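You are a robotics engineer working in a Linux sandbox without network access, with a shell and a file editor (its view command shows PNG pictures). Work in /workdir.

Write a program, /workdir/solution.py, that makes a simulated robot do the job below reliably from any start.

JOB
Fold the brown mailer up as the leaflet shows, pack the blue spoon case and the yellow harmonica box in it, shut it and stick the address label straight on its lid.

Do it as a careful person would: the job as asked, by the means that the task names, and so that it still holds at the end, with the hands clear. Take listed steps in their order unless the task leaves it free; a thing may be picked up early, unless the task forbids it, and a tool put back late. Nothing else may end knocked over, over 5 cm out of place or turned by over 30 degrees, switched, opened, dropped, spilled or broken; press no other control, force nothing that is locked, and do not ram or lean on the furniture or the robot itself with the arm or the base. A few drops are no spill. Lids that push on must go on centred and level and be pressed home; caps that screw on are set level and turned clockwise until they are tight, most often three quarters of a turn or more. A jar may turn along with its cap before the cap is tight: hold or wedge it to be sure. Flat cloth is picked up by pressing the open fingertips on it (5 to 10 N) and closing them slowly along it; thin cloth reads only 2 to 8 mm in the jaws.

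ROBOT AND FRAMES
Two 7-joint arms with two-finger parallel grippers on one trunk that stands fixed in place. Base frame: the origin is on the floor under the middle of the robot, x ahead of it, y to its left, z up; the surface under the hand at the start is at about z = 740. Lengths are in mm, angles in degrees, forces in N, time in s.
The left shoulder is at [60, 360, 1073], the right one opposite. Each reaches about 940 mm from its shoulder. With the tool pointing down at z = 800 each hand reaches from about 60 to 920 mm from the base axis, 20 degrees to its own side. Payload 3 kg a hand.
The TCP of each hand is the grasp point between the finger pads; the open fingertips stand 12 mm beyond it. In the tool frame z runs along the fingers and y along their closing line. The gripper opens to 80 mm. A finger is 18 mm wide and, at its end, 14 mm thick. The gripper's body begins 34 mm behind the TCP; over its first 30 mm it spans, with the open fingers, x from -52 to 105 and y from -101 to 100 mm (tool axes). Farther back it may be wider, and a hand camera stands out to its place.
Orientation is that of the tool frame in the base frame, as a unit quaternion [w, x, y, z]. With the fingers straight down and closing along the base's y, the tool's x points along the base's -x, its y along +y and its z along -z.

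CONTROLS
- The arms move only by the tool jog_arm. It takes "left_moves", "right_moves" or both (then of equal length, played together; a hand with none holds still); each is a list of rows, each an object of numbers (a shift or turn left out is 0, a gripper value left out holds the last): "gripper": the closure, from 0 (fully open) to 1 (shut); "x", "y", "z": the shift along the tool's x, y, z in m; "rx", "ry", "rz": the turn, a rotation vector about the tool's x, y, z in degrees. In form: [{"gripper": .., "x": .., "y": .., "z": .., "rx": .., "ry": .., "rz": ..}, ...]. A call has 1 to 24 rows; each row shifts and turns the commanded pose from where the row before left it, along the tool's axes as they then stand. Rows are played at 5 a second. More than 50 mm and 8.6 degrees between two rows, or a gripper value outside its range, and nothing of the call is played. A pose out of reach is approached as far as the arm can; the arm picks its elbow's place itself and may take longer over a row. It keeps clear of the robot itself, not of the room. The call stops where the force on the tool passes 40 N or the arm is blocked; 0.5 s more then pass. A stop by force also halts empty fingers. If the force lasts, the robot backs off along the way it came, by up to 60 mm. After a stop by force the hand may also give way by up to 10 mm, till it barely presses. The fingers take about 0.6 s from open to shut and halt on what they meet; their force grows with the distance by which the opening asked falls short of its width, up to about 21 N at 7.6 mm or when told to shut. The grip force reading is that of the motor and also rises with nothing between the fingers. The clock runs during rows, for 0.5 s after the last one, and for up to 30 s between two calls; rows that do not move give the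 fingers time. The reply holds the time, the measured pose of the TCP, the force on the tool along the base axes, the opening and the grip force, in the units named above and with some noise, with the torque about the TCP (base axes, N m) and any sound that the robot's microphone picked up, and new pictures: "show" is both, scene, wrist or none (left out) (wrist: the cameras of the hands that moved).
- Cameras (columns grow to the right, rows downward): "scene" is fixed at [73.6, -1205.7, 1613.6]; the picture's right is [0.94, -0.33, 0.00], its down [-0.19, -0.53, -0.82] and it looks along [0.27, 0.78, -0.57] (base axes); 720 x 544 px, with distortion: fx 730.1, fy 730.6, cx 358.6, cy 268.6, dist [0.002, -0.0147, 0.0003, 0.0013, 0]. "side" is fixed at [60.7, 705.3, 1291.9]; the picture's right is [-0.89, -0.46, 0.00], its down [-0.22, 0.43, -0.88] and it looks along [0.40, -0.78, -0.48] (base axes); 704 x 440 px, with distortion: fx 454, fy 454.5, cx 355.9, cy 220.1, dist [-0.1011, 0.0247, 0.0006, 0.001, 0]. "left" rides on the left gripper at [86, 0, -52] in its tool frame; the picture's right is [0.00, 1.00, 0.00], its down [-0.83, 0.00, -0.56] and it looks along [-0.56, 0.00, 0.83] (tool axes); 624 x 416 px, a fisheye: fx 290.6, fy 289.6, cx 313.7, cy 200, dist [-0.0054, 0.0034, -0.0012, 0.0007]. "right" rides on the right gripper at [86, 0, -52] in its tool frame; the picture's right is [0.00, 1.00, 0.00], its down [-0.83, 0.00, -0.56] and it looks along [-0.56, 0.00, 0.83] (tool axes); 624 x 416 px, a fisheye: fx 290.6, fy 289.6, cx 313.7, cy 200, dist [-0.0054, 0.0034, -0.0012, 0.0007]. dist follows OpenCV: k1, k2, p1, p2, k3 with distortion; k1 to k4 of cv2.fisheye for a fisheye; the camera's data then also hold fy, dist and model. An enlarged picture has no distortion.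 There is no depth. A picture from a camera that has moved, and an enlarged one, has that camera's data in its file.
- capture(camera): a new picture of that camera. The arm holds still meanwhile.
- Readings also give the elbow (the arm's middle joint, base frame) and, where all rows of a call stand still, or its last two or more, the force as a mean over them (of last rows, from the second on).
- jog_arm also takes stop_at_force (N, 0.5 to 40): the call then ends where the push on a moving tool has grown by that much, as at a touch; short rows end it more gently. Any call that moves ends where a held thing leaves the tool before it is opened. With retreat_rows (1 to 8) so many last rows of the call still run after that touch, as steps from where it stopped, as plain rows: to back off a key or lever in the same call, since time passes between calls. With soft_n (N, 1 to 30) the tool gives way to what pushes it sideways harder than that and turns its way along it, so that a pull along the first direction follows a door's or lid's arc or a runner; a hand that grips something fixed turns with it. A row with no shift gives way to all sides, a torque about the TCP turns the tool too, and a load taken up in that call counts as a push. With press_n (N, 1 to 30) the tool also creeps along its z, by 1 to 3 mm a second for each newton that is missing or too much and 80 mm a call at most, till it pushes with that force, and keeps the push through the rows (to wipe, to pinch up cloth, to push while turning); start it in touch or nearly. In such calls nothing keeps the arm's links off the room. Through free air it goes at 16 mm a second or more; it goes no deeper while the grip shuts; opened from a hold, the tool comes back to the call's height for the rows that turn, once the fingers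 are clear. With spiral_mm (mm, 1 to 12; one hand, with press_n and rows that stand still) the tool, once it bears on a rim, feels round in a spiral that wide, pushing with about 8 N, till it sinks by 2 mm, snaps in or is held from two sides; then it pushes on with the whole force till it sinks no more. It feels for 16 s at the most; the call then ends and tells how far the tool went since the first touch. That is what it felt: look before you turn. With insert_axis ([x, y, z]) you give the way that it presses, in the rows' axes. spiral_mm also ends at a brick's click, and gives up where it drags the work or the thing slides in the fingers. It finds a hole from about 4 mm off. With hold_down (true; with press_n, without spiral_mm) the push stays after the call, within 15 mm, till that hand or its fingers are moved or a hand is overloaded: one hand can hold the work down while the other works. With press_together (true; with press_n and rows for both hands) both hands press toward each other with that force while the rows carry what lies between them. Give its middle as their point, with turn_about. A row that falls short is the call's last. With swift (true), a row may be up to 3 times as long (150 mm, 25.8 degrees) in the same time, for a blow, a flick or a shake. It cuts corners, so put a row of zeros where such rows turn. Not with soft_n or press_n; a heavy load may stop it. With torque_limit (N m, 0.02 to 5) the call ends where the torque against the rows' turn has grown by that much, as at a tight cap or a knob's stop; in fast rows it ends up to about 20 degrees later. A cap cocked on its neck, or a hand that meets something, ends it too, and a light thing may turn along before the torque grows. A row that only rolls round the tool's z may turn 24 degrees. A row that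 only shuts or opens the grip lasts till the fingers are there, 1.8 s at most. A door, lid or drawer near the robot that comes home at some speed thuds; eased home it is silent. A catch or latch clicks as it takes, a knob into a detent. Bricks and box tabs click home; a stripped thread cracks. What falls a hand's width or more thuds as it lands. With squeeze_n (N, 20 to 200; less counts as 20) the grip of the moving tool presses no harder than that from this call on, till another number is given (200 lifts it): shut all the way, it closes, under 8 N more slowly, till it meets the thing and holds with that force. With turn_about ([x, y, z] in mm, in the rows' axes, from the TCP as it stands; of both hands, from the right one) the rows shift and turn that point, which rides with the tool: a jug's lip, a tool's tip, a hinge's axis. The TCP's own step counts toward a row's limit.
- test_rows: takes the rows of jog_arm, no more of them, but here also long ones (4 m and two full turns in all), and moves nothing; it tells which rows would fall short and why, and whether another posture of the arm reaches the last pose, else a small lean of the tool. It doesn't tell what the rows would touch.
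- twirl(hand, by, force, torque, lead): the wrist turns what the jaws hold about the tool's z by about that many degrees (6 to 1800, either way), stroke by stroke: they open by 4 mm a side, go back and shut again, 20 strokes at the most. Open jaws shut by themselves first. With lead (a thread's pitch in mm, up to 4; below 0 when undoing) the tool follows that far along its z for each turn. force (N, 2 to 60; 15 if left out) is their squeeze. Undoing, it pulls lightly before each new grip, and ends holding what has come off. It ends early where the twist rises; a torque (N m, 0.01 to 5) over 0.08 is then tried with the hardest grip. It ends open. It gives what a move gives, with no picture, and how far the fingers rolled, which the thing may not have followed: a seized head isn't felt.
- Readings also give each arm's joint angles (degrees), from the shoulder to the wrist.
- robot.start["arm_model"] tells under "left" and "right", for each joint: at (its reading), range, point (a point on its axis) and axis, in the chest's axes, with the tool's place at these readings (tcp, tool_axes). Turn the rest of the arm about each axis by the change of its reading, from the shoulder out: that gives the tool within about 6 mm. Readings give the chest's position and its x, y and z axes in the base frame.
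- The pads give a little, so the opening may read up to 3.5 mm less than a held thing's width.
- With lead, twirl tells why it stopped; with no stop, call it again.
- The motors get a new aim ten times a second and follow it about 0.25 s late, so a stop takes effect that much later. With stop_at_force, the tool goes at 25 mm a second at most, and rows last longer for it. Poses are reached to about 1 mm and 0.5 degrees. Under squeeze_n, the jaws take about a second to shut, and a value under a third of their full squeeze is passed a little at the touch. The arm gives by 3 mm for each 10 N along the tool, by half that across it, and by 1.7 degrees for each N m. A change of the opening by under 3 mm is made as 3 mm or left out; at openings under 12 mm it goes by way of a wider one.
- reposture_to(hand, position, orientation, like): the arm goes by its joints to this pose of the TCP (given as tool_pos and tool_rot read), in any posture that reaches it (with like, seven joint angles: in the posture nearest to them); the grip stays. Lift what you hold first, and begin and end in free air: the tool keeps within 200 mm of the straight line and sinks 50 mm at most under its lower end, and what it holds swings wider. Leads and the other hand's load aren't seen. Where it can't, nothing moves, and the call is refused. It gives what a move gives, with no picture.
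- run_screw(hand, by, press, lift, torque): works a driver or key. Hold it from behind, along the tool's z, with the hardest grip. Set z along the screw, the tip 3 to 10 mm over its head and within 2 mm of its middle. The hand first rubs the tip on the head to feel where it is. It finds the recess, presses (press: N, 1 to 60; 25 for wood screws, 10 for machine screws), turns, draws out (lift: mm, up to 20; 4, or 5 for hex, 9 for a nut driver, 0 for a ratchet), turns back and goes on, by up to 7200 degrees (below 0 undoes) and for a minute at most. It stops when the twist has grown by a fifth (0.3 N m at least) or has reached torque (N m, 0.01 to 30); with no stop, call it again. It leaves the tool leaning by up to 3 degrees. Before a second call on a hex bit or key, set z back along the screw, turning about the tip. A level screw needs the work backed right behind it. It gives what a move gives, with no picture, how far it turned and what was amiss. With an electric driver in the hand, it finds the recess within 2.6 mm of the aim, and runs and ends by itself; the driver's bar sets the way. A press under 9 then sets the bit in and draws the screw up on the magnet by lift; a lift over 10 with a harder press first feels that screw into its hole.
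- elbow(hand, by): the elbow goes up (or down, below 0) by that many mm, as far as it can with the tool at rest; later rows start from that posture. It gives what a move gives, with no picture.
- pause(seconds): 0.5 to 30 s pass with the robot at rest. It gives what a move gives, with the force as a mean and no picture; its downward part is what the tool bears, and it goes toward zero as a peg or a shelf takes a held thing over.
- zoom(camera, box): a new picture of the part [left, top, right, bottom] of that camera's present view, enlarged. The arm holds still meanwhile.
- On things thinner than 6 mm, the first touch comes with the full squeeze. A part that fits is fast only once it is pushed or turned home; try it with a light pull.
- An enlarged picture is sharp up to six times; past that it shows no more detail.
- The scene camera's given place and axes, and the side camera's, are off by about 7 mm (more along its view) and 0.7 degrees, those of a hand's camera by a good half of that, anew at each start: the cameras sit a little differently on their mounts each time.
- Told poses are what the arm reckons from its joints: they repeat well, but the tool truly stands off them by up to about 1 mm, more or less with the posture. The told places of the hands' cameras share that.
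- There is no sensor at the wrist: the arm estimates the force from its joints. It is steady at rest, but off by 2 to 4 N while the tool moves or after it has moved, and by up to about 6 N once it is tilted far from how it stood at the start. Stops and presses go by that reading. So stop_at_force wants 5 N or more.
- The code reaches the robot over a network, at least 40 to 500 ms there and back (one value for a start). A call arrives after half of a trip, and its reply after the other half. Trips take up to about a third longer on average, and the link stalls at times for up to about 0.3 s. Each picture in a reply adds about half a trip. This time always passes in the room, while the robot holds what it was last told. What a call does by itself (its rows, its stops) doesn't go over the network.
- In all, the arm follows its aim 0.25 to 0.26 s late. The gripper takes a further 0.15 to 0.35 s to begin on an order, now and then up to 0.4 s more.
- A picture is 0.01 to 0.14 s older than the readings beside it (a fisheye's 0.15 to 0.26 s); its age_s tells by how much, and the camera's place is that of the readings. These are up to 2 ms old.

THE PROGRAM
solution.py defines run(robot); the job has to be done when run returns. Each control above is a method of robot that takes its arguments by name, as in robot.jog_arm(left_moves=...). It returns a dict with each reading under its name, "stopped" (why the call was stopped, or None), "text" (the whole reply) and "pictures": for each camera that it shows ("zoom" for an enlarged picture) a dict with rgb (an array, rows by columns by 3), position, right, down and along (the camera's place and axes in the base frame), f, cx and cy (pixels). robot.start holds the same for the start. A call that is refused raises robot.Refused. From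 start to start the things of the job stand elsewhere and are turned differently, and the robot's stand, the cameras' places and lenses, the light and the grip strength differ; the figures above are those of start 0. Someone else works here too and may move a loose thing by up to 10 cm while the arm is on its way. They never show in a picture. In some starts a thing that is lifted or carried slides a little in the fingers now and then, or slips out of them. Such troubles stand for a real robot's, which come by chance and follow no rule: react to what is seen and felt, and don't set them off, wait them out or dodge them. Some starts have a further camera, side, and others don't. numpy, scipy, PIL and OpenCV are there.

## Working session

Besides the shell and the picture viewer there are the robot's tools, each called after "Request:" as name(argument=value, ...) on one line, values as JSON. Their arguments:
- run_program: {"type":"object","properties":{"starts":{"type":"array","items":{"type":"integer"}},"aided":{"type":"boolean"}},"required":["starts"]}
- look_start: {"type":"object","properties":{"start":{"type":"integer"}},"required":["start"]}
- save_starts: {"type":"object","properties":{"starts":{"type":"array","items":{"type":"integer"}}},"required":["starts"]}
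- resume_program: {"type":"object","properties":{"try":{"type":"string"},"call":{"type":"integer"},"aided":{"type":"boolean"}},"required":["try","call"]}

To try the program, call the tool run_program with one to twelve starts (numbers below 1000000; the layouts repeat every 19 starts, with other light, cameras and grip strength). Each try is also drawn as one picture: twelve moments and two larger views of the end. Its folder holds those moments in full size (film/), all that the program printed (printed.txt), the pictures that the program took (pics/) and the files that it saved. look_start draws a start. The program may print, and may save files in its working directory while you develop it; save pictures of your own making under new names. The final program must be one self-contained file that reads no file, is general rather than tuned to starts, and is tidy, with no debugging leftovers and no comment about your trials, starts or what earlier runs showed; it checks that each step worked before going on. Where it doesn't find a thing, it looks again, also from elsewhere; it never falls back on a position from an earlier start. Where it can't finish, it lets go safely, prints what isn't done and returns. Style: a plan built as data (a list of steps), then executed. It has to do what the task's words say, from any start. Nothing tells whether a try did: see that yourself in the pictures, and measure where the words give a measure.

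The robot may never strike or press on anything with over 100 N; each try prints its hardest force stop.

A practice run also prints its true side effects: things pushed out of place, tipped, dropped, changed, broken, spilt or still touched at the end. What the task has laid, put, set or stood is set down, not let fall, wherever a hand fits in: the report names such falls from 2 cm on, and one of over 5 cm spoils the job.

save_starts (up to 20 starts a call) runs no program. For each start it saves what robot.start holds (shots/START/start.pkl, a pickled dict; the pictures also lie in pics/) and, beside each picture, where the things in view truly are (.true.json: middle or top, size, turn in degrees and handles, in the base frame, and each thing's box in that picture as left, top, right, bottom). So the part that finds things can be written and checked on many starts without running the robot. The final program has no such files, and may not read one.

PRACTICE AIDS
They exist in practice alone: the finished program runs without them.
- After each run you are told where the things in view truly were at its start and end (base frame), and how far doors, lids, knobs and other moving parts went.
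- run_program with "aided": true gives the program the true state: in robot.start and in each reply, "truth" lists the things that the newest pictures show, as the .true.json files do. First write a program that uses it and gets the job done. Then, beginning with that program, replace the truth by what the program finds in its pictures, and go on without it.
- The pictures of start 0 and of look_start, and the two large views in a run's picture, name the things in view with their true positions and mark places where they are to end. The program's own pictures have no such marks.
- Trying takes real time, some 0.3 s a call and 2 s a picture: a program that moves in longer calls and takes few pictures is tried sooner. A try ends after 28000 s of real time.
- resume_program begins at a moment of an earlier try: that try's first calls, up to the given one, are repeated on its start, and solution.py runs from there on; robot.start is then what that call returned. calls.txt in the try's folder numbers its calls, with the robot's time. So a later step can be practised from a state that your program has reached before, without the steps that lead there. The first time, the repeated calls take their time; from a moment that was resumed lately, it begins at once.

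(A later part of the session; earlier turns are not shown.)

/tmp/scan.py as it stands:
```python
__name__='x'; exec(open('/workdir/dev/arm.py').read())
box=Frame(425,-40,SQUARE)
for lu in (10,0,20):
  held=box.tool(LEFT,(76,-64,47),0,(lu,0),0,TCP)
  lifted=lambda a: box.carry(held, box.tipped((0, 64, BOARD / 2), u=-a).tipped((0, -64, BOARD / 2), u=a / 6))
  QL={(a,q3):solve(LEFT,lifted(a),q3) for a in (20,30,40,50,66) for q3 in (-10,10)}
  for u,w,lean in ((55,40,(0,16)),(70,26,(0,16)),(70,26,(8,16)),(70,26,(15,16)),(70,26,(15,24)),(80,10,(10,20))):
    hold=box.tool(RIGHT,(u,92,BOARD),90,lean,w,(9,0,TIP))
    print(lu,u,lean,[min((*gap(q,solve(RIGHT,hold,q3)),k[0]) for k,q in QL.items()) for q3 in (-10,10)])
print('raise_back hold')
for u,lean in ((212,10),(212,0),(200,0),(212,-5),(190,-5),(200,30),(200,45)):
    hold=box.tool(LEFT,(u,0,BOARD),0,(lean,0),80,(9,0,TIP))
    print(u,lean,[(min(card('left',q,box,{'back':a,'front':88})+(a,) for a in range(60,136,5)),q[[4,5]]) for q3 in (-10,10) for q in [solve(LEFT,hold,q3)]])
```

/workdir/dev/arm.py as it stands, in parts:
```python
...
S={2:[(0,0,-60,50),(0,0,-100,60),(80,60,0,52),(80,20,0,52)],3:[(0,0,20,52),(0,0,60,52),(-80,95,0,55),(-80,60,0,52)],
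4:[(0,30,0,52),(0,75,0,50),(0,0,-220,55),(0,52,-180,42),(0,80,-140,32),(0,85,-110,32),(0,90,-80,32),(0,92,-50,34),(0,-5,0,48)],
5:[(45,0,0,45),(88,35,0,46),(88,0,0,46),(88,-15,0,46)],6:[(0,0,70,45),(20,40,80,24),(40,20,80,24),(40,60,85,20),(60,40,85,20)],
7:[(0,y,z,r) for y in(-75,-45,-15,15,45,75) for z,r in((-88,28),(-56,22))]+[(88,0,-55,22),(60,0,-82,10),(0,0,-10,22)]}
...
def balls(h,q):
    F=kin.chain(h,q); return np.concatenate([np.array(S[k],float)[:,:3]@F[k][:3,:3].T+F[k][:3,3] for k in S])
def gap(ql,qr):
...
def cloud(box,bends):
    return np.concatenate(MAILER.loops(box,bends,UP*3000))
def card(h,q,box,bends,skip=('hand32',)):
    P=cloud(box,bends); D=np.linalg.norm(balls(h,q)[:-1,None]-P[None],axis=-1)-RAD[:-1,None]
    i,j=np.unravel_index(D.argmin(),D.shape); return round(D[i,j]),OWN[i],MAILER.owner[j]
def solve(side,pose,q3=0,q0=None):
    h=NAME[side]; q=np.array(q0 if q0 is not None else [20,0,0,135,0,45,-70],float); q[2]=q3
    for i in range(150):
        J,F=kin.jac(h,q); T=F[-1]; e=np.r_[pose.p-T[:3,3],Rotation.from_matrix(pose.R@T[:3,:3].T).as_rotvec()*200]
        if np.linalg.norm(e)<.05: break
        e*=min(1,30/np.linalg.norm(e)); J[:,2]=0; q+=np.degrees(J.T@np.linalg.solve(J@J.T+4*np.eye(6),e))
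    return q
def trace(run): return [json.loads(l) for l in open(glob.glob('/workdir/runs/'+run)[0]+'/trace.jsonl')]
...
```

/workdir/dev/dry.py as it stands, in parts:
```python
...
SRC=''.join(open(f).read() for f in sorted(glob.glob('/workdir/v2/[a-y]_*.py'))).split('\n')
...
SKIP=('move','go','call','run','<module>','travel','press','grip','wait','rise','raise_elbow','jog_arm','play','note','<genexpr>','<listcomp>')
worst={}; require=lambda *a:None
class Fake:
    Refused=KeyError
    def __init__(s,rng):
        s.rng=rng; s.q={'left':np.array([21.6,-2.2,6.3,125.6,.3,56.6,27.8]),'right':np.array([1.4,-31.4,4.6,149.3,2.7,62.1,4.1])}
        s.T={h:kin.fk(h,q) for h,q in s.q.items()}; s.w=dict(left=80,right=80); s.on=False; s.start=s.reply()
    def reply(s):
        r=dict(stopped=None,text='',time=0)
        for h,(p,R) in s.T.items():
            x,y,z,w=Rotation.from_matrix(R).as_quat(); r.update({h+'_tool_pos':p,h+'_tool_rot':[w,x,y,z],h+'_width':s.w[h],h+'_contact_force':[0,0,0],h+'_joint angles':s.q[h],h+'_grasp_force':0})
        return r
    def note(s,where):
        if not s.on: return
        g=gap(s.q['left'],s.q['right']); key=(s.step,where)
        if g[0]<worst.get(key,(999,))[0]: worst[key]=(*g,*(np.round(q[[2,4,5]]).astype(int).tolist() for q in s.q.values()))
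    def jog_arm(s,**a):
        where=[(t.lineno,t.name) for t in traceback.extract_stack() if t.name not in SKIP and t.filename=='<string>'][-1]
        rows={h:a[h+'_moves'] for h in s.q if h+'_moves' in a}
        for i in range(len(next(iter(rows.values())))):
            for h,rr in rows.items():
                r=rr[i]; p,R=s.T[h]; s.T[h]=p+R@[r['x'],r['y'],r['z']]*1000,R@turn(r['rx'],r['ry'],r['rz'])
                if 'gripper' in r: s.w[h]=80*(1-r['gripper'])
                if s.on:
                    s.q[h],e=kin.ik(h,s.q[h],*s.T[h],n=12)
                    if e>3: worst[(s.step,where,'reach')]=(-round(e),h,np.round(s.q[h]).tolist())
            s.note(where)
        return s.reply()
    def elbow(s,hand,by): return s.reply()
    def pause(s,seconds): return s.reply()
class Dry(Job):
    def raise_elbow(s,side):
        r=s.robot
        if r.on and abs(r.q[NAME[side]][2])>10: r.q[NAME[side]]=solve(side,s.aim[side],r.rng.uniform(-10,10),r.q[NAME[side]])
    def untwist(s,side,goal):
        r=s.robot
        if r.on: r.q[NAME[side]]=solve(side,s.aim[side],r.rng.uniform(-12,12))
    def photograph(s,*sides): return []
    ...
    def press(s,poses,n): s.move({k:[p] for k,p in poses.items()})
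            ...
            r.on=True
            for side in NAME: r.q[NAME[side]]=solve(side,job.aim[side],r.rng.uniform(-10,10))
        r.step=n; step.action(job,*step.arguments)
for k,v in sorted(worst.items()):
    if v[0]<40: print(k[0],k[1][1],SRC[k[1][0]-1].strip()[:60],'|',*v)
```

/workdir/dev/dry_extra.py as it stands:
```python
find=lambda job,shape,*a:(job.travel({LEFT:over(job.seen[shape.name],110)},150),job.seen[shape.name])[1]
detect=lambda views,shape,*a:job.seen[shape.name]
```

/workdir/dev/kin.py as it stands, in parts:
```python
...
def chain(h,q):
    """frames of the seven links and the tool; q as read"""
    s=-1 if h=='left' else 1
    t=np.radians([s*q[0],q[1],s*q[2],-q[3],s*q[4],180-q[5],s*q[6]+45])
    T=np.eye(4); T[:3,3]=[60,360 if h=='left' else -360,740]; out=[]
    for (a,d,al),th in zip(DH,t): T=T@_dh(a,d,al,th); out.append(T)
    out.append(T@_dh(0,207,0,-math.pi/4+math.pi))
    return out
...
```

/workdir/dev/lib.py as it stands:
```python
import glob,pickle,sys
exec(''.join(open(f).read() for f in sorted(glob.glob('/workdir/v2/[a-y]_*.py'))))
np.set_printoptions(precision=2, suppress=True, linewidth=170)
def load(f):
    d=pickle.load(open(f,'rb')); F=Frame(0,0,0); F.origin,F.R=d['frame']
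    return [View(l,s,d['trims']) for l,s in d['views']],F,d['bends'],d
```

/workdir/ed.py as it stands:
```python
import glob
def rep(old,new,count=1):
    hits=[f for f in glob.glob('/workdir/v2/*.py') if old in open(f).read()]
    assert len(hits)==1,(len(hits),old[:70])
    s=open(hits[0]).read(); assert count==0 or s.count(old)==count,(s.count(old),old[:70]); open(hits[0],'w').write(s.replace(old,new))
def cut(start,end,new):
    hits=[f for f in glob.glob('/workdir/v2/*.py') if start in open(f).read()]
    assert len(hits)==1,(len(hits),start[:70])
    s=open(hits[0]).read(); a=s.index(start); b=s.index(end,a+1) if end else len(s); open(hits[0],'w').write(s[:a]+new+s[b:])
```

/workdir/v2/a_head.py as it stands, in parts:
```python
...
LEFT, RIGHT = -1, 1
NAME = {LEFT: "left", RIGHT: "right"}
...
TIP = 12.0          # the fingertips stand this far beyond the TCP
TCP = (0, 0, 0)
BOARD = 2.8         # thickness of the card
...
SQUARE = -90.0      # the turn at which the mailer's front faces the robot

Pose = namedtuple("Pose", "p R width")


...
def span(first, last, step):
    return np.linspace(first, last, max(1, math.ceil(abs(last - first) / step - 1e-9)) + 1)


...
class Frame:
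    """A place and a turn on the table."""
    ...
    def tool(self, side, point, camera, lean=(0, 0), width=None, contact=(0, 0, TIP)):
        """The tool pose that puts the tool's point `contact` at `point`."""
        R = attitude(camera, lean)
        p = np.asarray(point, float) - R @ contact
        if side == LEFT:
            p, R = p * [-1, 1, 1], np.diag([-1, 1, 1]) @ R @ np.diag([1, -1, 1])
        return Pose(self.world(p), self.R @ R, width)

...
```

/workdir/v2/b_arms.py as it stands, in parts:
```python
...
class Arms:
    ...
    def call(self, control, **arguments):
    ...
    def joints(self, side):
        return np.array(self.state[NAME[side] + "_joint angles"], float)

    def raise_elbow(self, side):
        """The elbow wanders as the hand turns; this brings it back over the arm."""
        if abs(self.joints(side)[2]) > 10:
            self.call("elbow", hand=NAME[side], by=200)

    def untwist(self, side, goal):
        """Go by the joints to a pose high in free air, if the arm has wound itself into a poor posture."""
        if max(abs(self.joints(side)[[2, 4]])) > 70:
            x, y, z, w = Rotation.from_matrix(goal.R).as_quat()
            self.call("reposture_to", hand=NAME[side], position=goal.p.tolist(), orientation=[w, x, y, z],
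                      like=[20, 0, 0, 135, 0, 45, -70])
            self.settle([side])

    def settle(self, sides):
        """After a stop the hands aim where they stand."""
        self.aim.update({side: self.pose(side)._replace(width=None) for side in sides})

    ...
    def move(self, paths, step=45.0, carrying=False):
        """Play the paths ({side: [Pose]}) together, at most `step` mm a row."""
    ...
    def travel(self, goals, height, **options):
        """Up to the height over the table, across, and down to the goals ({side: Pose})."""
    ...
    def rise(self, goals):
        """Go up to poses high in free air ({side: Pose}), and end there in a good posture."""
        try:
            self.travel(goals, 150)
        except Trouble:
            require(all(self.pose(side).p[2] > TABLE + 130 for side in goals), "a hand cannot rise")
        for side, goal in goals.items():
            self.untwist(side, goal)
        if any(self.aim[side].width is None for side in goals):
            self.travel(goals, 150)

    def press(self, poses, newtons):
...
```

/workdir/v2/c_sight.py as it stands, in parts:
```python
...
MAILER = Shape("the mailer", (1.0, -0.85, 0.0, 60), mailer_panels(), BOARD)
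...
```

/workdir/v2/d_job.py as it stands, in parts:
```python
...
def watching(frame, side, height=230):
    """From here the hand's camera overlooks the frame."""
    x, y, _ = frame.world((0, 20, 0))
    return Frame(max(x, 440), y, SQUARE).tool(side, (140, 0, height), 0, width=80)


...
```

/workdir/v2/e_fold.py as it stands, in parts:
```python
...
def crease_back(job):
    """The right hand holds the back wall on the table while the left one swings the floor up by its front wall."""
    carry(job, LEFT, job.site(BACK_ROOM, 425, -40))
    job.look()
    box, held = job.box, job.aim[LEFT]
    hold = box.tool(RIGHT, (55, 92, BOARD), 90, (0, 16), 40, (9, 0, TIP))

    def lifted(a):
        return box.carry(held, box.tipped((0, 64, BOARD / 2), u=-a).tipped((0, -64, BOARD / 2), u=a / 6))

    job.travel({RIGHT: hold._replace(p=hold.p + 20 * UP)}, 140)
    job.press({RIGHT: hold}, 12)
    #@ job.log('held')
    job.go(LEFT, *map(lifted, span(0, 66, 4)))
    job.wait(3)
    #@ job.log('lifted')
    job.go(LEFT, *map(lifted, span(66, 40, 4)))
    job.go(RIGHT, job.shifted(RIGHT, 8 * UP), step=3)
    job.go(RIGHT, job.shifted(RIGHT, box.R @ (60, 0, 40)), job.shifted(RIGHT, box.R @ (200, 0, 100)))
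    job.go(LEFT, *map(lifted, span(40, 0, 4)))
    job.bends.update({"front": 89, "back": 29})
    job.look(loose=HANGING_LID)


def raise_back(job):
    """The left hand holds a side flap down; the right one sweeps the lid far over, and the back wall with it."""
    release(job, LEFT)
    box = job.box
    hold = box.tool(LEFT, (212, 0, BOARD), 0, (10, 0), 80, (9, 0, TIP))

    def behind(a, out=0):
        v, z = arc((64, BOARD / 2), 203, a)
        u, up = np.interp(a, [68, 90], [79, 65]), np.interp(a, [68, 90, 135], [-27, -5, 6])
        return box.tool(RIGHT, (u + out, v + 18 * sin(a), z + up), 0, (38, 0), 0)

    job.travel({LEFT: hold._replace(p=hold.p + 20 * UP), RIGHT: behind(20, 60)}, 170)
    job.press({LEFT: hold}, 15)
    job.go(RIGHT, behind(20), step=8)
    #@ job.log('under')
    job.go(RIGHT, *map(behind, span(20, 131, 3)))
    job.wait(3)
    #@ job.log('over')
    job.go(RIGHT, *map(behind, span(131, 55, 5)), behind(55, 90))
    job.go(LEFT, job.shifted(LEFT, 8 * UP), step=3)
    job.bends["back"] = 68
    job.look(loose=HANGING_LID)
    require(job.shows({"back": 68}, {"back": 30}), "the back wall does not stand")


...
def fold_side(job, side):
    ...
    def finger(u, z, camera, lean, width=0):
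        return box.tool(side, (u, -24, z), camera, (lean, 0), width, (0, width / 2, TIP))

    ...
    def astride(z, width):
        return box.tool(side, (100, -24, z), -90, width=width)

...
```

View /tmp/v.png

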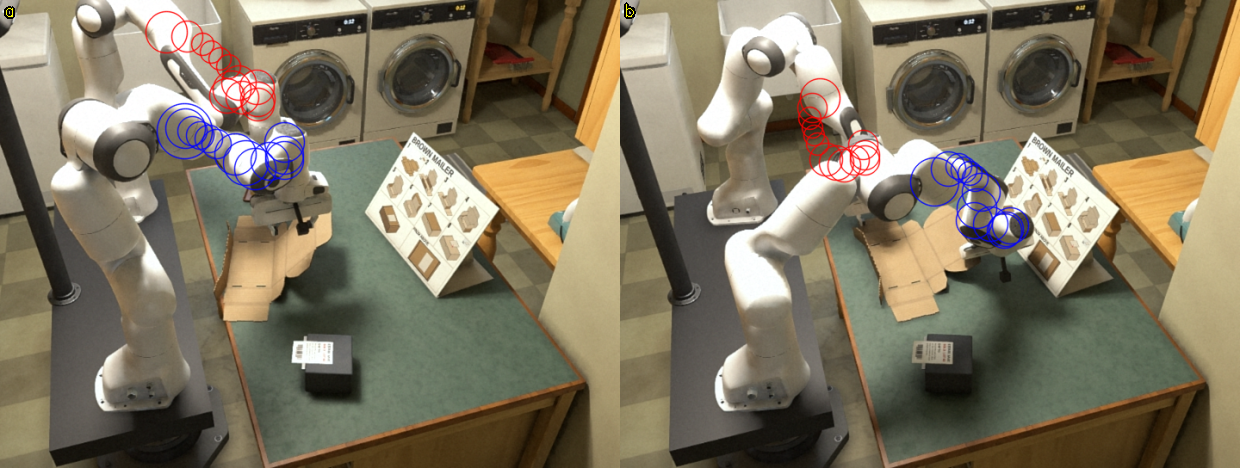

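```bash
cd /workdir; python3 - <<'EOF'
s=open('dev/arm.py').read()
s=s.replace("F=kin.chain(h,q); return np.concatenate([np.array(S[k],float)[:,:3]@F[k][:3,:3].T+F[k][:3,3] for k in S])","F=kin.chain('right',q); return np.concatenate([np.array(S[k],float)[:,:3]@F[k][:3,:3].T+F[k][:3,3] for k in S])*[1,-1 if h=='left' else 1,1]")
s=s.replace("P=cloud(box,bends); D=","P=cloud(box,bends); P=P+1e5*np.isin(MAILER.owner,skip)[:,None]; D=").replace("skip=('hand32',)","skip=()")
open('dev/arm.py','w').write(s)
EOF
python3 dev/arm.py 22 083_start40 083_start38 080_start29 081_start29 082_start29 078_start29 | grep -v "hand0', 'hand10"; python3 dev/dry.py 1 16 3 | grep -v "hand0 hand10"; sed -i "s/{'back':a,'front':88})/{'back':a,'front':88},('left inner','left top','left wall','left front ear'))/; s/for u,lean in ((212,10).*/for u,lean in ((212,10),(212,0),(212,-5),(212,20),(212,30),(190,30),(190,40),(212,40)):/" /tmp/scan.py; python3 /tmp/scan.py | sed 's/np.str_//g; s/array//g'
```

```text
083_start40
   79 ['crease_back:767'] (1, 'fore1', 'fore6') [ 6. 29. 50.] [-6. 17. 41.]
083_start38
   91 ['crease_back:767'] (17, 'hand1', 'hand0') [-3. 34. 96.] [11.  1. 39.]
   94 ['crease_back:770'] (18, 'fore1', 'fore6') [-3. 33. 63.] [11.  1. 39.]
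   95 ['crease_back:771'] (17, 'fore1', 'fore6') [-3. 33. 63.] [11.  1. 40.]
080_start29
   312 ['fold_wing:970'] (21, 'fore1', 'fore1') [18. 81. -2.] [ 24. -10.  40.]
081_start29
   282 ['fold_wing:971'] (15, 'fore1', 'fore1') [-11.  20.  38.] [10. -6. 28.]
   306 ['fold_wing:971'] (16, 'fore1', 'fore1') [-9. 14. 27.] [ 24. -13.  37.]
   411 ['shut:1099'] (5, 'fore4', 'l61') [ 3. 16. 80.] [-14.  17.  27.]
   415 ['shut:1103'] (13, 'fore5', 'l61') [ 3. 16. 80.] [-7. 20. 26.]
   416 ['shut:1104'] (20, 'fore5', 'l61') [ 3. 16. 80.] [-8. 17. 22.]
   447 ['stick_label:1171'] (7, 'l70', 'hand11') [ 9. 62. 37.] [-32.  10.  45.]
082_start29
   454 ['stick_label:1177'] (10, 'fore7', 'fore5') [ 1. 85. 22.] [-3. 19. 75.]
   455 ['stick_label:1178'] (14, 'fore1', 'fore6') [ 1. 85. 21.] [10. 12. 73.]
   456 ['stick_label:1178'] (17, 'fore1', 'fore6') [ 1. 85. 21.] [14.  9. 72.]
   457 ['stick_label:1179'] (16, 'fore1', 'fore6') [ 1. 85. 21.] [14.  9. 72.]
078_start29
   207 ['fold_side:877'] (-2, 'hand10', 'hand10') [-21.  27.   5.] [ 3.  9. 16.]
   209 ['fold_side:879'] (-4, 'hand10', 'hand10') [-21.  27.   5.] [-2.  5. 17.]
   211 ['fold_side:881'] (-4, 'hand10', 'hand10') [-21.  27.   6.] [-2.  5. 18.]
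   213 ['fold_side:883'] (0, 'hand10', 'hand10') [-21.  27.   5.] [-1.  7. 18.]
   215 ['fold_side:885'] (-3, 'hand10', 'hand10') [-21.  27.   5.] [-3.  5. 19.]
   217 ['fold_side:887'] (1, 'hand10', 'hand10') [-21.  27.   5.] [-3.  5. 18.]
   218 ['fold_side:888'] (0, 'hand10', 'hand10') [-21.  27.   5.] [-3.  5. 18.]
   219 ['fold_side:890'] (-1, 'hand10', 'hand10') [-21.  27.   5.] [-3.  4. 19.]
   220 ['fold_side:891'] (17, 'hand10', 'hand11') [-21.  27.   5.] [-4.  3. 27.]
   224 ['take_front:718'] (14, 'fore6', 'fore1') [-21.  27.   5.] [ 9. 20. 16.]
   225 ['take_front:719'] (7, 'fore7', 'fore1') [-21.  27.   5.] [10. 21. 11.]
   226 ['take_front:720'] (7, 'fore7', 'fore1') [-21.  27.   5.] [10. 21. 11.]
   228 ['release:736'] (7, 'fore7', 'fore1') [-21.  27.   5.] [10. 21. 11.]
   229 ['release:738'] (14, 'fore1', 'fore1') [-29.  24.   8.] [10. 21. 11.]
   242 ['fold_side:877'] (15, 'fore1', 'fore1') [-10.  26.  18.] [11. 22. 11.]
   244 ['fold_side:879'] (13, 'fore7', 'fore1') [-13.  20.  20.] [11. 22. 11.]
   246 ['fold_side:881'] (18, 'fore7', 'fore1') [-13.  20.  20.] [11. 22. 11.]
   250 ['fold_side:885'] (21, 'fore7', 'fore1') [-13.  20.  20.] [10. 22. 11.]
   252 ['fold_side:887'] (20, 'fore7', 'fore1') [-13.  20.  19.] [10. 22. 11.]
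   253 ['fold_side:888'] (19, 'fore7', 'fore1') [-13.  20.  19.] [10. 22. 11.]
   254 ['fold_side:890'] (20, 'fore7', 'fore1') [-14.  19.  20.] [10. 22. 11.]
2 raise_front job.travel({RIGHT: hold(20), LEFT: push(-131, 20)}, 120) | 16 l61 fore7 [0, 0, 33] [-9, 16, 66]
2 raise_front job.go(LEFT, push(crease - 68, 10, 20), push(crease - 56, 9, | 35 hand7 hand12 [-47, -26, -4] [-8, 27, 73]
2 raise_front job.go(LEFT, *map(fold, span(156, 70, 8))) | 36 hand7 hand12 [-46, -26, -4] [-8, 27, 73]
3 crease_back job.go(LEFT, *map(lifted, span(0, 66, 4))) | -4 fore1 fore6 [-1, 31, 56] [-6, 17, 42]
3 crease_back job.go(LEFT, *map(lifted, span(66, 40, 4))) | -1 fore1 fore6 [-2, 31, 62] [-6, 17, 42]
3 crease_back job.go(RIGHT, job.shifted(RIGHT, 8 * UP), step=3) | -4 fore1 fore6 [-2, 31, 62] [-7, 17, 42]
3 crease_back job.go(RIGHT, job.shifted(RIGHT, box.R @ (60, 0, 40)), job.s | 12 fore1 fore7 [-2, 31, 62] [-8, 16, 43]
5 fold_ears job.go(side, *poses[1:-4], step=12) | 26 fore1 fore1 [1, 34, 13] [-1, 33, 16]
5 fold_ears job.go(side, *poses[-4:], step=8) | -8 fore1 fore1 [1, 34, 13] [-1, 32, 16]
5 fold_ears job.go(side, *poses[:-7:-1], poses[-6]._replace(p=poses[-6]. | -8 fore1 fore1 [1, 34, 13] [-1, 32, 16]
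6 fold_ears job.go(side, *poses[1:-4], step=12) | 30 fore1 fore1 [-3, 35, 17] [4, 30, 12]
6 fold_ears job.go(side, *poses[-4:], step=8) | -4 fore1 fore1 [-3, 34, 17] [4, 30, 12]
6 fold_ears job.go(side, *poses[:-7:-1], poses[-6]._replace(p=poses[-6]. | -4 fore1 fore1 [-3, 34, 17] [4, 30, 12]
7 release job.grip(side, 40) | 25 fore7 fore1 [-18, 11, 4] [6, 28, 12]
7 take_ear job.go(side, *(grip(0, a) for a in span(60, 97, 4))) | 24 fore7 fore1 [-16, 11, 9] [6, 28, 12]
7 fold_side job.go(side, *jaws((60, 52, 26, 55), (58, 38, 20, 53), (60,  | -5 hand10 hand10 [-17, 6, 4] [-17, 36, 20]
7 fold_side job.go(side, *jaws((80, 17, 0, 26)), step=2) | -6 hand10 hand10 [-17, 6, 4] [-20, 32, 21]
7 fold_side job.go(side, *jaws((87, 19.5, 0, 18)), step=1.5) | -5 hand10 hand10 [-17, 6, 4] [-22, 31, 22]
7 fold_side job.go(side, *jaws((97.5, 24, 2, 4)), step=1.5) | -2 hand10 hand10 [-17, 6, 4] [-22, 31, 22]
7 fold_side job.go(side, *jaws((97.5, 11, 0, 4)), step=1) | 1 hand10 hand10 [-17, 6, 4] [-21, 32, 21]
7 fold_side job.go(side, astride(17, 16)) | 0 hand10 hand10 [-17, 6, 4] [-22, 31, 22]
7 fold_side job.go(side, astride(10, 16), step=1.5) | 0 hand10 hand10 [-17, 6, 4] [-22, 31, 22]
7 fold_side job.go(side, astride(20, 26)) | 0 hand10 hand10 [-17, 6, 4] [-22, 30, 22]
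7 fold_side job.go(side, astride(90, 26)) | 6 hand10 hand11 [-17, 6, 4] [-27, 26, 26]
7 fold_side job.look() | 31 hand10 hand11 [-17, 6, 4] [-34, 17, 32]
8 take_front job.go(side, front_grip(job.box, side, 40), step=15) | 9 fore7 fore1 [-19, 15, 4] [0, 35, 13]
8 take_front job.grip(side, 0) | 9 fore7 fore1 [-19, 15, 4] [0, 35, 13]
8 release job.grip(side, 40) | 9 fore7 fore1 [-19, 15, 4] [0, 35, 13]
8 release job.go(side, job.shifted(side, -45 * job.aim[side].R[:, 2])) | 12 fore1 fore1 [-26, 13, 8] [0, 35, 13]
8 release job.go(side, *job.swing(side, job.aim[side], standby)) | 23 fore1 fore1 [-23, 11, 9] [0, 35, 13]
8 fold_side job.go(side, *jaws((60, 52, 26, 55), (58, 38, 20, 53), (60,  | -3 fore1 fore1 [-14, 32, 19] [2, 33, 13]
8 fold_side job.go(side, *jaws((80, 17, 0, 26)), step=2) | -8 fore7 fore1 [-19, 27, 21] [2, 33, 13]
8 fold_side job.go(side, *jaws((87, 19.5, 0, 18)), step=1.5) | -7 fore7 fore1 [-19, 27, 21] [2, 33, 13]
8 fold_side job.go(side, *jaws((97.5, 24, 2, 4)), step=1.5) | -3 fore7 fore1 [-19, 28, 21] [2, 33, 13]
8 fold_side job.go(side, *jaws((97.5, 11, 0, 4)), step=1) | -6 fore7 fore1 [-19, 28, 20] [2, 33, 13]
8 fold_side job.go(side, astride(17, 16)) | -3 fore7 fore1 [-19, 27, 21] [2, 33, 13]
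8 fold_side job.go(side, astride(10, 16), step=1.5) | -5 fore7 fore1 [-19, 28, 21] [2, 33, 13]
8 fold_side job.go(side, astride(20, 26)) | -2 fore7 fore1 [-20, 27, 21] [2, 33, 13]
8 fold_side job.go(side, astride(90, 26)) | 2 fore1 fore1 [-24, 23, 25] [2, 33, 13]
8 fold_side job.look() | 25 fore1 fore7 [-30, 15, 32] [2, 33, 13]
10 fold_wing job.go(side, *map(fold, span(45, 160, 8))) | -24 fore1 fore1 [-6, 17, 37] [-23, 29, 30]
10 fold_wing job.go(side, *map(fold, span(150, 70, 10)), finger(160, 80,  | -22 fore1 fore1 [-6, 17, 37] [-20, 33, 29]
11 fold_wing job.go(side, *map(fold, span(45, 160, 8))) | -17 fore1 fore1 [-20, 26, 29] [1, 10, 36]
11 fold_wing job.go(side, *map(fold, span(150, 70, 10)), finger(160, 80,  | -14 fore1 fore1 [-17, 30, 28] [1, 10, 36]
15 shut job.go(LEFT, *job.swing(LEFT, job.aim[LEFT], backstop(130, 6 | 21 fore4 l61 [-1, 18, 89] [-10, 14, 27]
15 shut job.go(LEFT, backstop(66, 42), step=5) | -5 fore4 l61 [-1, 19, 82] [-10, 14, 27]
15 shut job.go(RIGHT, *(on_lid(a, 47, 36, 43) for a in span(54, 75,  | -6 fore4 l61 [-1, 19, 82] [-10, 14, 27]
15 shut job.go(RIGHT, *(on_lid(75 + 5 * part, 47, 36 - 30 * part, 46 | 6 fore5 l61 [-1, 19, 82] [0, 15, 26]
15 shut job.go(RIGHT, astride(-10, 80, 40), astride(-36, 82, 0), ste | 8 fore5 l61 [-1, 19, 82] [-1, 13, 24]
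15 shut job.go(RIGHT, astride(-36, 59.5, 0), step=1.5) | 14 fore4 l61 [-1, 19, 82] [-2, 11, 22]
15 shut job.move({RIGHT: [astride(-36, 130, 0)], LEFT: [backstop(110 | 24 fore5 l61 [-1, 18, 83] [-1, 12, 20]
15 shut job.look() | 22 fore7 l61 [-9, 16, 77] [-6, 5, 35]
16 stick_label job.go(-side, pin(36, 35), pin(36, 10), step=12) | 10 fore7 fore1 [10, 13, 75] [-1, 84, 24]
16 stick_label job.press({-side: pin(36, 0)}, 10) | 7 fore7 fore1 [10, 13, 74] [-1, 84, 24]
16 stick_label job.grip(side, 8) | 7 fore7 fore1 [10, 13, 74] [-1, 84, 24]
16 stick_label job.go(side, jaws(16, 22, 8, -28), step=2) | 9 fore7 fore1 [10, 13, 74] [-1, 85, 24]
16 stick_label job.move({side: [jaws(30, 40, 8, -35), jaws(160, 90, 8, -35) | 34 fore6 fore1 [10, 13, 74] [0, 88, 23]
16 stick_label job.go(-side, *(dab(u, v, z) for z in (5, 5, 0, -3, -3, -3,  | 37 fore1 hand11 [-9, 9, 33] [-10, 62, 32]
10 55 (0, 16) [(-9, 'fore1', 'fore5', 30), (19, 'fore1', 'fore6', 30)]
10 70 (0, 16) [(1, 'fore1', 'fore6', 40), (30, 'fore1', 'fore6', 30)]
10 70 (8, 16) [(8, 'fore1', 'fore6', 40), (35, 'fore1', 'fore7', 40)]
10 70 (15, 16) [(22, 'fore1', 'fore6', 40), (43, 'fore1', 'fore6', 40)]
10 70 (15, 24) [(27, 'fore1', 'fore6', 50), (49, 'fore1', 'fore7', 50)]
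10 80 (10, 20) [(23, 'fore1', 'fore6', 40), (47, 'fore1', 'fore6', 40)]
0 55 (0, 16) [(-33, 'fore1', 'fore5', 40), (-4, 'fore1', 'fore6', 40)]
0 70 (0, 16) [(-23, 'fore1', 'fore5', 40), (6, 'fore1', 'fore6', 40)]
0 70 (8, 16) [(-15, 'fore1', 'fore5', 40), (11, 'fore1', 'fore6', 40)]
0 70 (15, 16) [(-2, 'fore1', 'fore6', 50), (20, 'fore1', 'fore6', 40)]
0 70 (15, 24) [(0, 'fore1', 'fore6', 50), (22, 'fore1', 'fore6', 50)]
0 80 (10, 20) [(-1, 'fore1', 'fore6', 50), (23, 'fore1', 'fore7', 50)]
20 55 (0, 16) [(5, 'fore1', 'fore6', 30), (29, 'hand1', 'hand0', 50)]
20 70 (0, 16) [(16, 'fore1', 'fore6', 30), (43, 'hand1', 'hand0', 50)]
20 70 (8, 16) [(31, 'fore1', 'fore6', 40), (54, 'fore1', 'fore7', 30)]
20 70 (15, 16) [(44, 'fore1', 'fore6', 40), (64, 'fore1', 'fore7', 40)]
20 70 (15, 24) [(54, 'fore1', 'fore6', 40), (69, 'hand1', 'hand0', 66)]
20 80 (10, 20) [(45, 'fore1', 'fore6', 40), (67, 'fore1', 'fore7', 40)]
raise_back hold
212 10 [((9, 'fore1', ('tuck'), 115), ([69., 13.])), ((21, 'fore1', ('tuck'), 115), ([53.,  6.]))]
212 0 [((16, 'l70', ('left wing'), 115), ([27.,  9.])), ((16, 'l70', ('left wing'), 115), ([-27.,   9.]))]
212 -5 [((3, 'l70', ('left wing'), 115), ([-2., 11.])), ((3, 'l70', ('left wing'), 115), ([-36.,  15.]))]
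212 20 [((41, 'fore1', ('tuck'), 105), ([87., 21.])), ((41, 'fore1', ('tuck'), 105), ([81., 14.]))]
212 30 [((60, 'hand1', ('left back ear'), 75), ([94., 30.])), ((60, 'hand1', ('left back ear'), 75), ([91., 23.]))]
190 30 [((40, 'hand1', ('left back ear'), 70), ([96., 30.])), ((40, 'hand1', ('left back ear'), 70), ([93., 23.]))]
190 40 [((48, 'hand1', ('left back ear'), 70), ([99., 41.])), ((48, 'hand1', ('left back ear'), 70), ([96., 33.]))]
212 40 [((69, 'hand1', ('left back ear'), 70), ([97., 41.])), ((69, 'hand1', ('left back ear'), 70), ([94., 34.]))]
```

```bash
cd /workdir; python3 - <<'EOF'
s=open('dev/dry.py').read()
s=s.replace("worst={};","import os; Q=float(os.environ.get('Q',0)); worst={};")
s=s.replace("abs(r.q[NAME[side]][2])>10: r.q[NAME[side]]=solve(side,s.aim[side],r.rng.uniform(-10,10),r.q[NAME[side]])","abs(r.q[NAME[side]][2]-Q)>10: r.q[NAME[side]]=swivel(side,s.aim[side],Q+r.rng.uniform(-8,8),r.q[NAME[side]])")
s=s.replace("r.rng.uniform(-12,12))","Q+r.rng.uniform(-10,10))").replace("job.aim[side],r.rng.uniform(-10,10))","job.aim[side],Q)")
s=s.replace("class Fake:","""def swivel(side,pose,q3,q):
    for a in span(q[2],q3,5): q=solve(side,pose,a,q)
    return q
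class Fake:""")
s=s[:s.index("for k,v in sorted(worst")]+'''if os.environ.get('S'):
    best={}
    for k,v in sorted(worst.items()):
        if not str(v[1]).startswith('hand') or not str(v[2]).startswith('hand'): best[k[0]]=min(best.get(k[0],999),v[0])
    print(Q,best,[k[:2] for k in worst if len(k)>2])
else:
  for k,v in sorted(worst.items()):
    if v[0]<float(os.environ.get('T',35)): print(k[0],k[1][1],SRC[k[1][0]-1].strip()[:50],'|',*v)
'''
open('dev/dry.py','w').write(s)
EOF
for q in 0 15 30 45; do S=1 Q=$q python3 dev/dry.py 1 16 3; done
python3 - <<'EOF'
__name__='x'; exec(open('/workdir/dev/arm.py').read())
p=watching(Frame(470,0,SQUARE),RIGHT); p2=Frame(470,0,SQUARE).tool(RIGHT,(76,-64,47),0,(10,0),0,TCP)
for pose in (p,p2):
  for q3 in (-30,-15,0,15,30,45):
    q=solve(RIGHT,pose,q3); print(q3,q,kin.chain('right',q)[3][:3,3],kin.chain('right',q)[4][:3,3])
T=trace('083_start39')
for a,b in zip(T,T[1:]):
    if b[1]=='elbow': print(b[0],[(np.array(a[k][4])[[1,2]],np.array(b[k][4])[[1,2]]) for k in (3,4) if abs(a[k][4][2]-b[k][4][2])>.3])
EOF
```

```text
0.0 {1: 139, 2: 19, 3: 14, 4: 126, 5: -10, 6: 0, 7: 32, 8: -11, 9: 73, 10: -18, 11: -16, 12: 48, 13: 42, 14: 43, 15: -9, 16: 10} []
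15.0 {1: 126, 2: 22, 3: 122, 4: 125, 5: 20, 6: 30, 7: 75, 8: 24, 9: 96, 10: 4, 11: -1, 12: 48, 13: 42, 14: 43, 15: 7, 16: 20} []
30.0 {1: 112, 2: 26, 3: 110, 4: 98, 5: 102, 6: 86, 7: 75, 8: 43, 9: 106, 10: 18, 11: 22, 12: 48, 13: 42, 14: 43, 15: 7, 16: 31} []
45.0 {1: 93, 2: 31, 3: 90, 4: 118, 5: 87, 6: 111, 7: 75, 8: 58, 9: 112, 10: 48, 11: 49, 12: 48, 13: 42, 14: 43, 15: 6, 16: -3} [(16, (1174, 'stick_label'))]
-30 [ 57.  -5. -30. 138.  -3.  46. -61.] [ 119. -344. 1394.] [ 413. -183. 1189.]
-15 [ 42.  -4. -15. 138.  -1.  46. -62.] [ 116. -338. 1394.] [ 412. -182. 1189.]
0 [ 27.  -4.   0. 138.   0.  46. -63.] [ 113. -333. 1394.] [ 412. -180. 1189.]
15 [ 12.  -4.  15. 138.   1.  46. -64.] [ 111. -327. 1394.] [ 411. -179. 1189.]
30 [ -3.  -5.  30. 138.   3.  46. -65.] [ 108. -321. 1394.] [ 410. -177. 1189.]
45 [-18.  -6.  45. 138.   6.  47. -67.] [ 103. -313. 1393.] [ 409. -174. 1189.]
-30 [  76.   24.  -30.  143.   66.   20. -105.] [ 146. -183. 1334.] [321. -90. 995.]
-15 [ 60.  21. -15. 144.  57.  14. -99.] [ 171. -208. 1340.] [319. -99. 993.]
0 [ 44.  20.   0. 146.  45.  10. -90.] [ 192. -232. 1343.] [ 318. -112.  991.]
15 [ 25.  20.  15. 148.  24.   7. -75.] [ 216. -263. 1343.] [ 321. -135.  987.]
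30 [  0.  24.  30. 148. -25.   7. -37.] [ 253. -317. 1333.] [ 353. -181.  979.]
45 [-20.  32.  45. 144. -58.  15. -13.] [ 285. -379. 1309.] [ 386. -196.  976.]
15 []
20 []
28 []
33 [(array([30., 24.]), array([28., 17.]))]
40 []
45 []
67 [(array([-24., -74.]), array([ -9., -40.]))]
72 []
76 []
100 []
114 []
115 []
```

```bash
cd /workdir; cat > /tmp/e.py <<'EOF'
exec(open('/workdir/ed.py').read())
cut('    def raise_elbow(self, side):','    def settle(','''    def raise_elbow(self, side):
        """The elbow wanders as the hand turns; this brings it back over the arm."""
        if not 0 < self.joints(side)[2] < 50:
            self.call("elbow", hand=NAME[side], by=200)

    def untwist(self, side, goal):
        """At a pose high in free air, take the posture that keeps the forearm clear of the other one."""
        if np.any(np.abs(self.joints(side) - POSTURE)[[2, 4]] > (8, 60)):
            x, y, z, w = Rotation.from_matrix(goal.R).as_quat()
            self.call("reposture_to", hand=NAME[side], position=goal.p.tolist(), orientation=[w, x, y, z],
                      like=POSTURE)
            self.settle([side])

''')
rep('''
Pose = namedtuple''','''POSTURE = [-3, 0, 30, 138, 0, 46, -65]      # joint angles with the elbow swung a little outward

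Pose = namedtuple''')
rep('''        if any(self.aim[side].width is None for side in goals):
            self.travel(goals, 150)
''','''        if any(abs(self.pose(side).width - goal.width) > 5 for side, goal in goals.items()):
            self.move({side: [goal] for side, goal in goals.items()})
''')
rep('hold = box.tool(RIGHT, (55, 92, BOARD), 90, (0, 16), 40, (9, 0, TIP))','hold = box.tool(RIGHT, (66, 92, BOARD), 90, (0, 18), 34, (9, 0, TIP))')
rep('hold = box.tool(LEFT, (212, 0, BOARD), 0, (10, 0), 80, (9, 0, TIP))','hold = box.tool(LEFT, (182, 0, BOARD), 0, (34, 0), 80, (9, 0, TIP))')
rep('job.press({LEFT: hold}, 15)','job.press({LEFT: hold}, 26)')
rep('(u, -24, z)','(u, -29, z)'); rep('(100, -24, z)','(100, -29, z)')
EOF
python3 /tmp/e.py; python3 - <<'EOF'
s=open('/workdir/dev/dry.py').read()
s=s.replace("abs(r.q[NAME[side]][2]-Q)>10: r.q[NAME[side]]=swivel(side,s.aim[side],Q+r.rng.uniform(-8,8),r.q[NAME[side]])","not 0<r.q[NAME[side]][2]<50: r.q[NAME[side]]=swivel(side,s.aim[side],np.clip(r.q[NAME[side]][2],0,35),r.q[NAME[side]])").replace("'Q',0","'Q',30").replace("uniform(-10,10))","uniform(-8,8))")
open('/workdir/dev/dry.py','w').write(s)
EOF
python3 dev/dry.py 1 16 4 | cut -c1-150
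```

```text
2 raise_front job.travel({RIGHT: hold(20), LEFT: push(-131, 20)} | 26 l61 fore1 [45, 2, 35] [31, 6, 62]
3 crease_back job.go(LEFT, *map(lifted, span(0, 66, 4))) | 30 hand1 hand0 [32, 16, 75] [29, -16, 44]
3 crease_back job.go(LEFT, *map(lifted, span(66, 40, 4))) | 30 hand1 hand0 [31, 16, 84] [29, -16, 44]
3 crease_back job.go(RIGHT, job.shifted(RIGHT, 8 * UP), step=3) | 34 hand1 hand0 [34, 16, 57] [30, -15, 44]
7 fold_side job.go(side, *jaws((60, 52, 26, 55), (58, 38, 20,  | -2 hand10 hand10 [-13, -15, 4] [-8, 24, 17]
7 fold_side job.go(side, *jaws((80, 17, 0, 26)), step=2) | -4 hand10 hand10 [-13, -15, 4] [-13, 19, 20]
7 fold_side job.go(side, *jaws((87, 19.5, 0, 18)), step=1.5) | -3 hand10 hand10 [-13, -15, 4] [-13, 19, 20]
7 fold_side job.go(side, *jaws((97.5, 24, 2, 4)), step=1.5) | 0 hand10 hand10 [-13, -15, 4] [-13, 19, 19]
7 fold_side job.go(side, *jaws((97.5, 11, 0, 4)), step=1) | 3 hand10 hand10 [-13, -15, 4] [-12, 20, 19]
7 fold_side job.go(side, astride(17, 16)) | 2 hand10 hand10 [-13, -15, 4] [-13, 19, 19]
7 fold_side job.go(side, astride(10, 16), step=1.5) | 3 hand10 hand10 [-13, -15, 4] [-13, 19, 19]
7 fold_side job.go(side, astride(20, 26)) | 2 hand10 hand10 [-13, -15, 4] [-13, 19, 19]
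7 fold_side job.go(side, astride(90, 26)) | 8 hand10 hand11 [-13, -15, 4] [-16, 16, 23]
7 fold_side job.look() | 33 hand10 hand11 [-13, -15, 4] [-21, 10, 31]
10 fold_wing job.go(side, *map(fold, span(45, 160, 8))) | 30 fore1 fore1 [26, -16, 37] [-2, 7, 27]
11 fold_wing job.go(side, *map(fold, span(45, 160, 8))) | 23 fore1 fore1 [-2, 7, 27] [21, -10, 36]
11 fold_wing job.go(side, *map(fold, span(150, 70, 10)), finger | 28 fore1 fore1 [2, 12, 25] [21, -10, 36]
15 shut job.go(LEFT, backstop(66, 42), step=5) | 8 fore1 l74 [20, 2, 80] [-2, 10, 26]
15 shut job.go(RIGHT, *(on_lid(a, 47, 36, 43) for a in spa | 6 fore1 l74 [23, 0, 80] [2, 7, 26]
15 shut job.go(RIGHT, *(on_lid(75 + 5 * part, 47, 36 - 30  | 25 fore6 l61 [18, 5, 80] [16, 3, 25]
15 shut job.go(RIGHT, astride(-10, 80, 40), astride(-36, 8 | 27 fore5 l61 [18, 5, 80] [15, 1, 23]
15 shut job.go(RIGHT, astride(-36, 59.5, 0), step=1.5) | 33 fore5 l61 [18, 5, 80] [13, -1, 21]
16 stick_label job.go(-side, pin(36, 35), pin(36, 10), step=12) | 31 fore7 fore1 [35, -5, 74] [41, 73, 13]
16 stick_label job.press({-side: pin(36, 0)}, 10) | 29 fore7 fore1 [35, -6, 73] [41, 73, 13]
16 stick_label job.grip(side, 8) | 29 fore7 fore1 [35, -6, 73] [41, 73, 13]
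16 stick_label job.go(side, jaws(16, 22, 8, -28), step=2) | 30 fore7 fore1 [35, -6, 73] [41, 74, 13]
```

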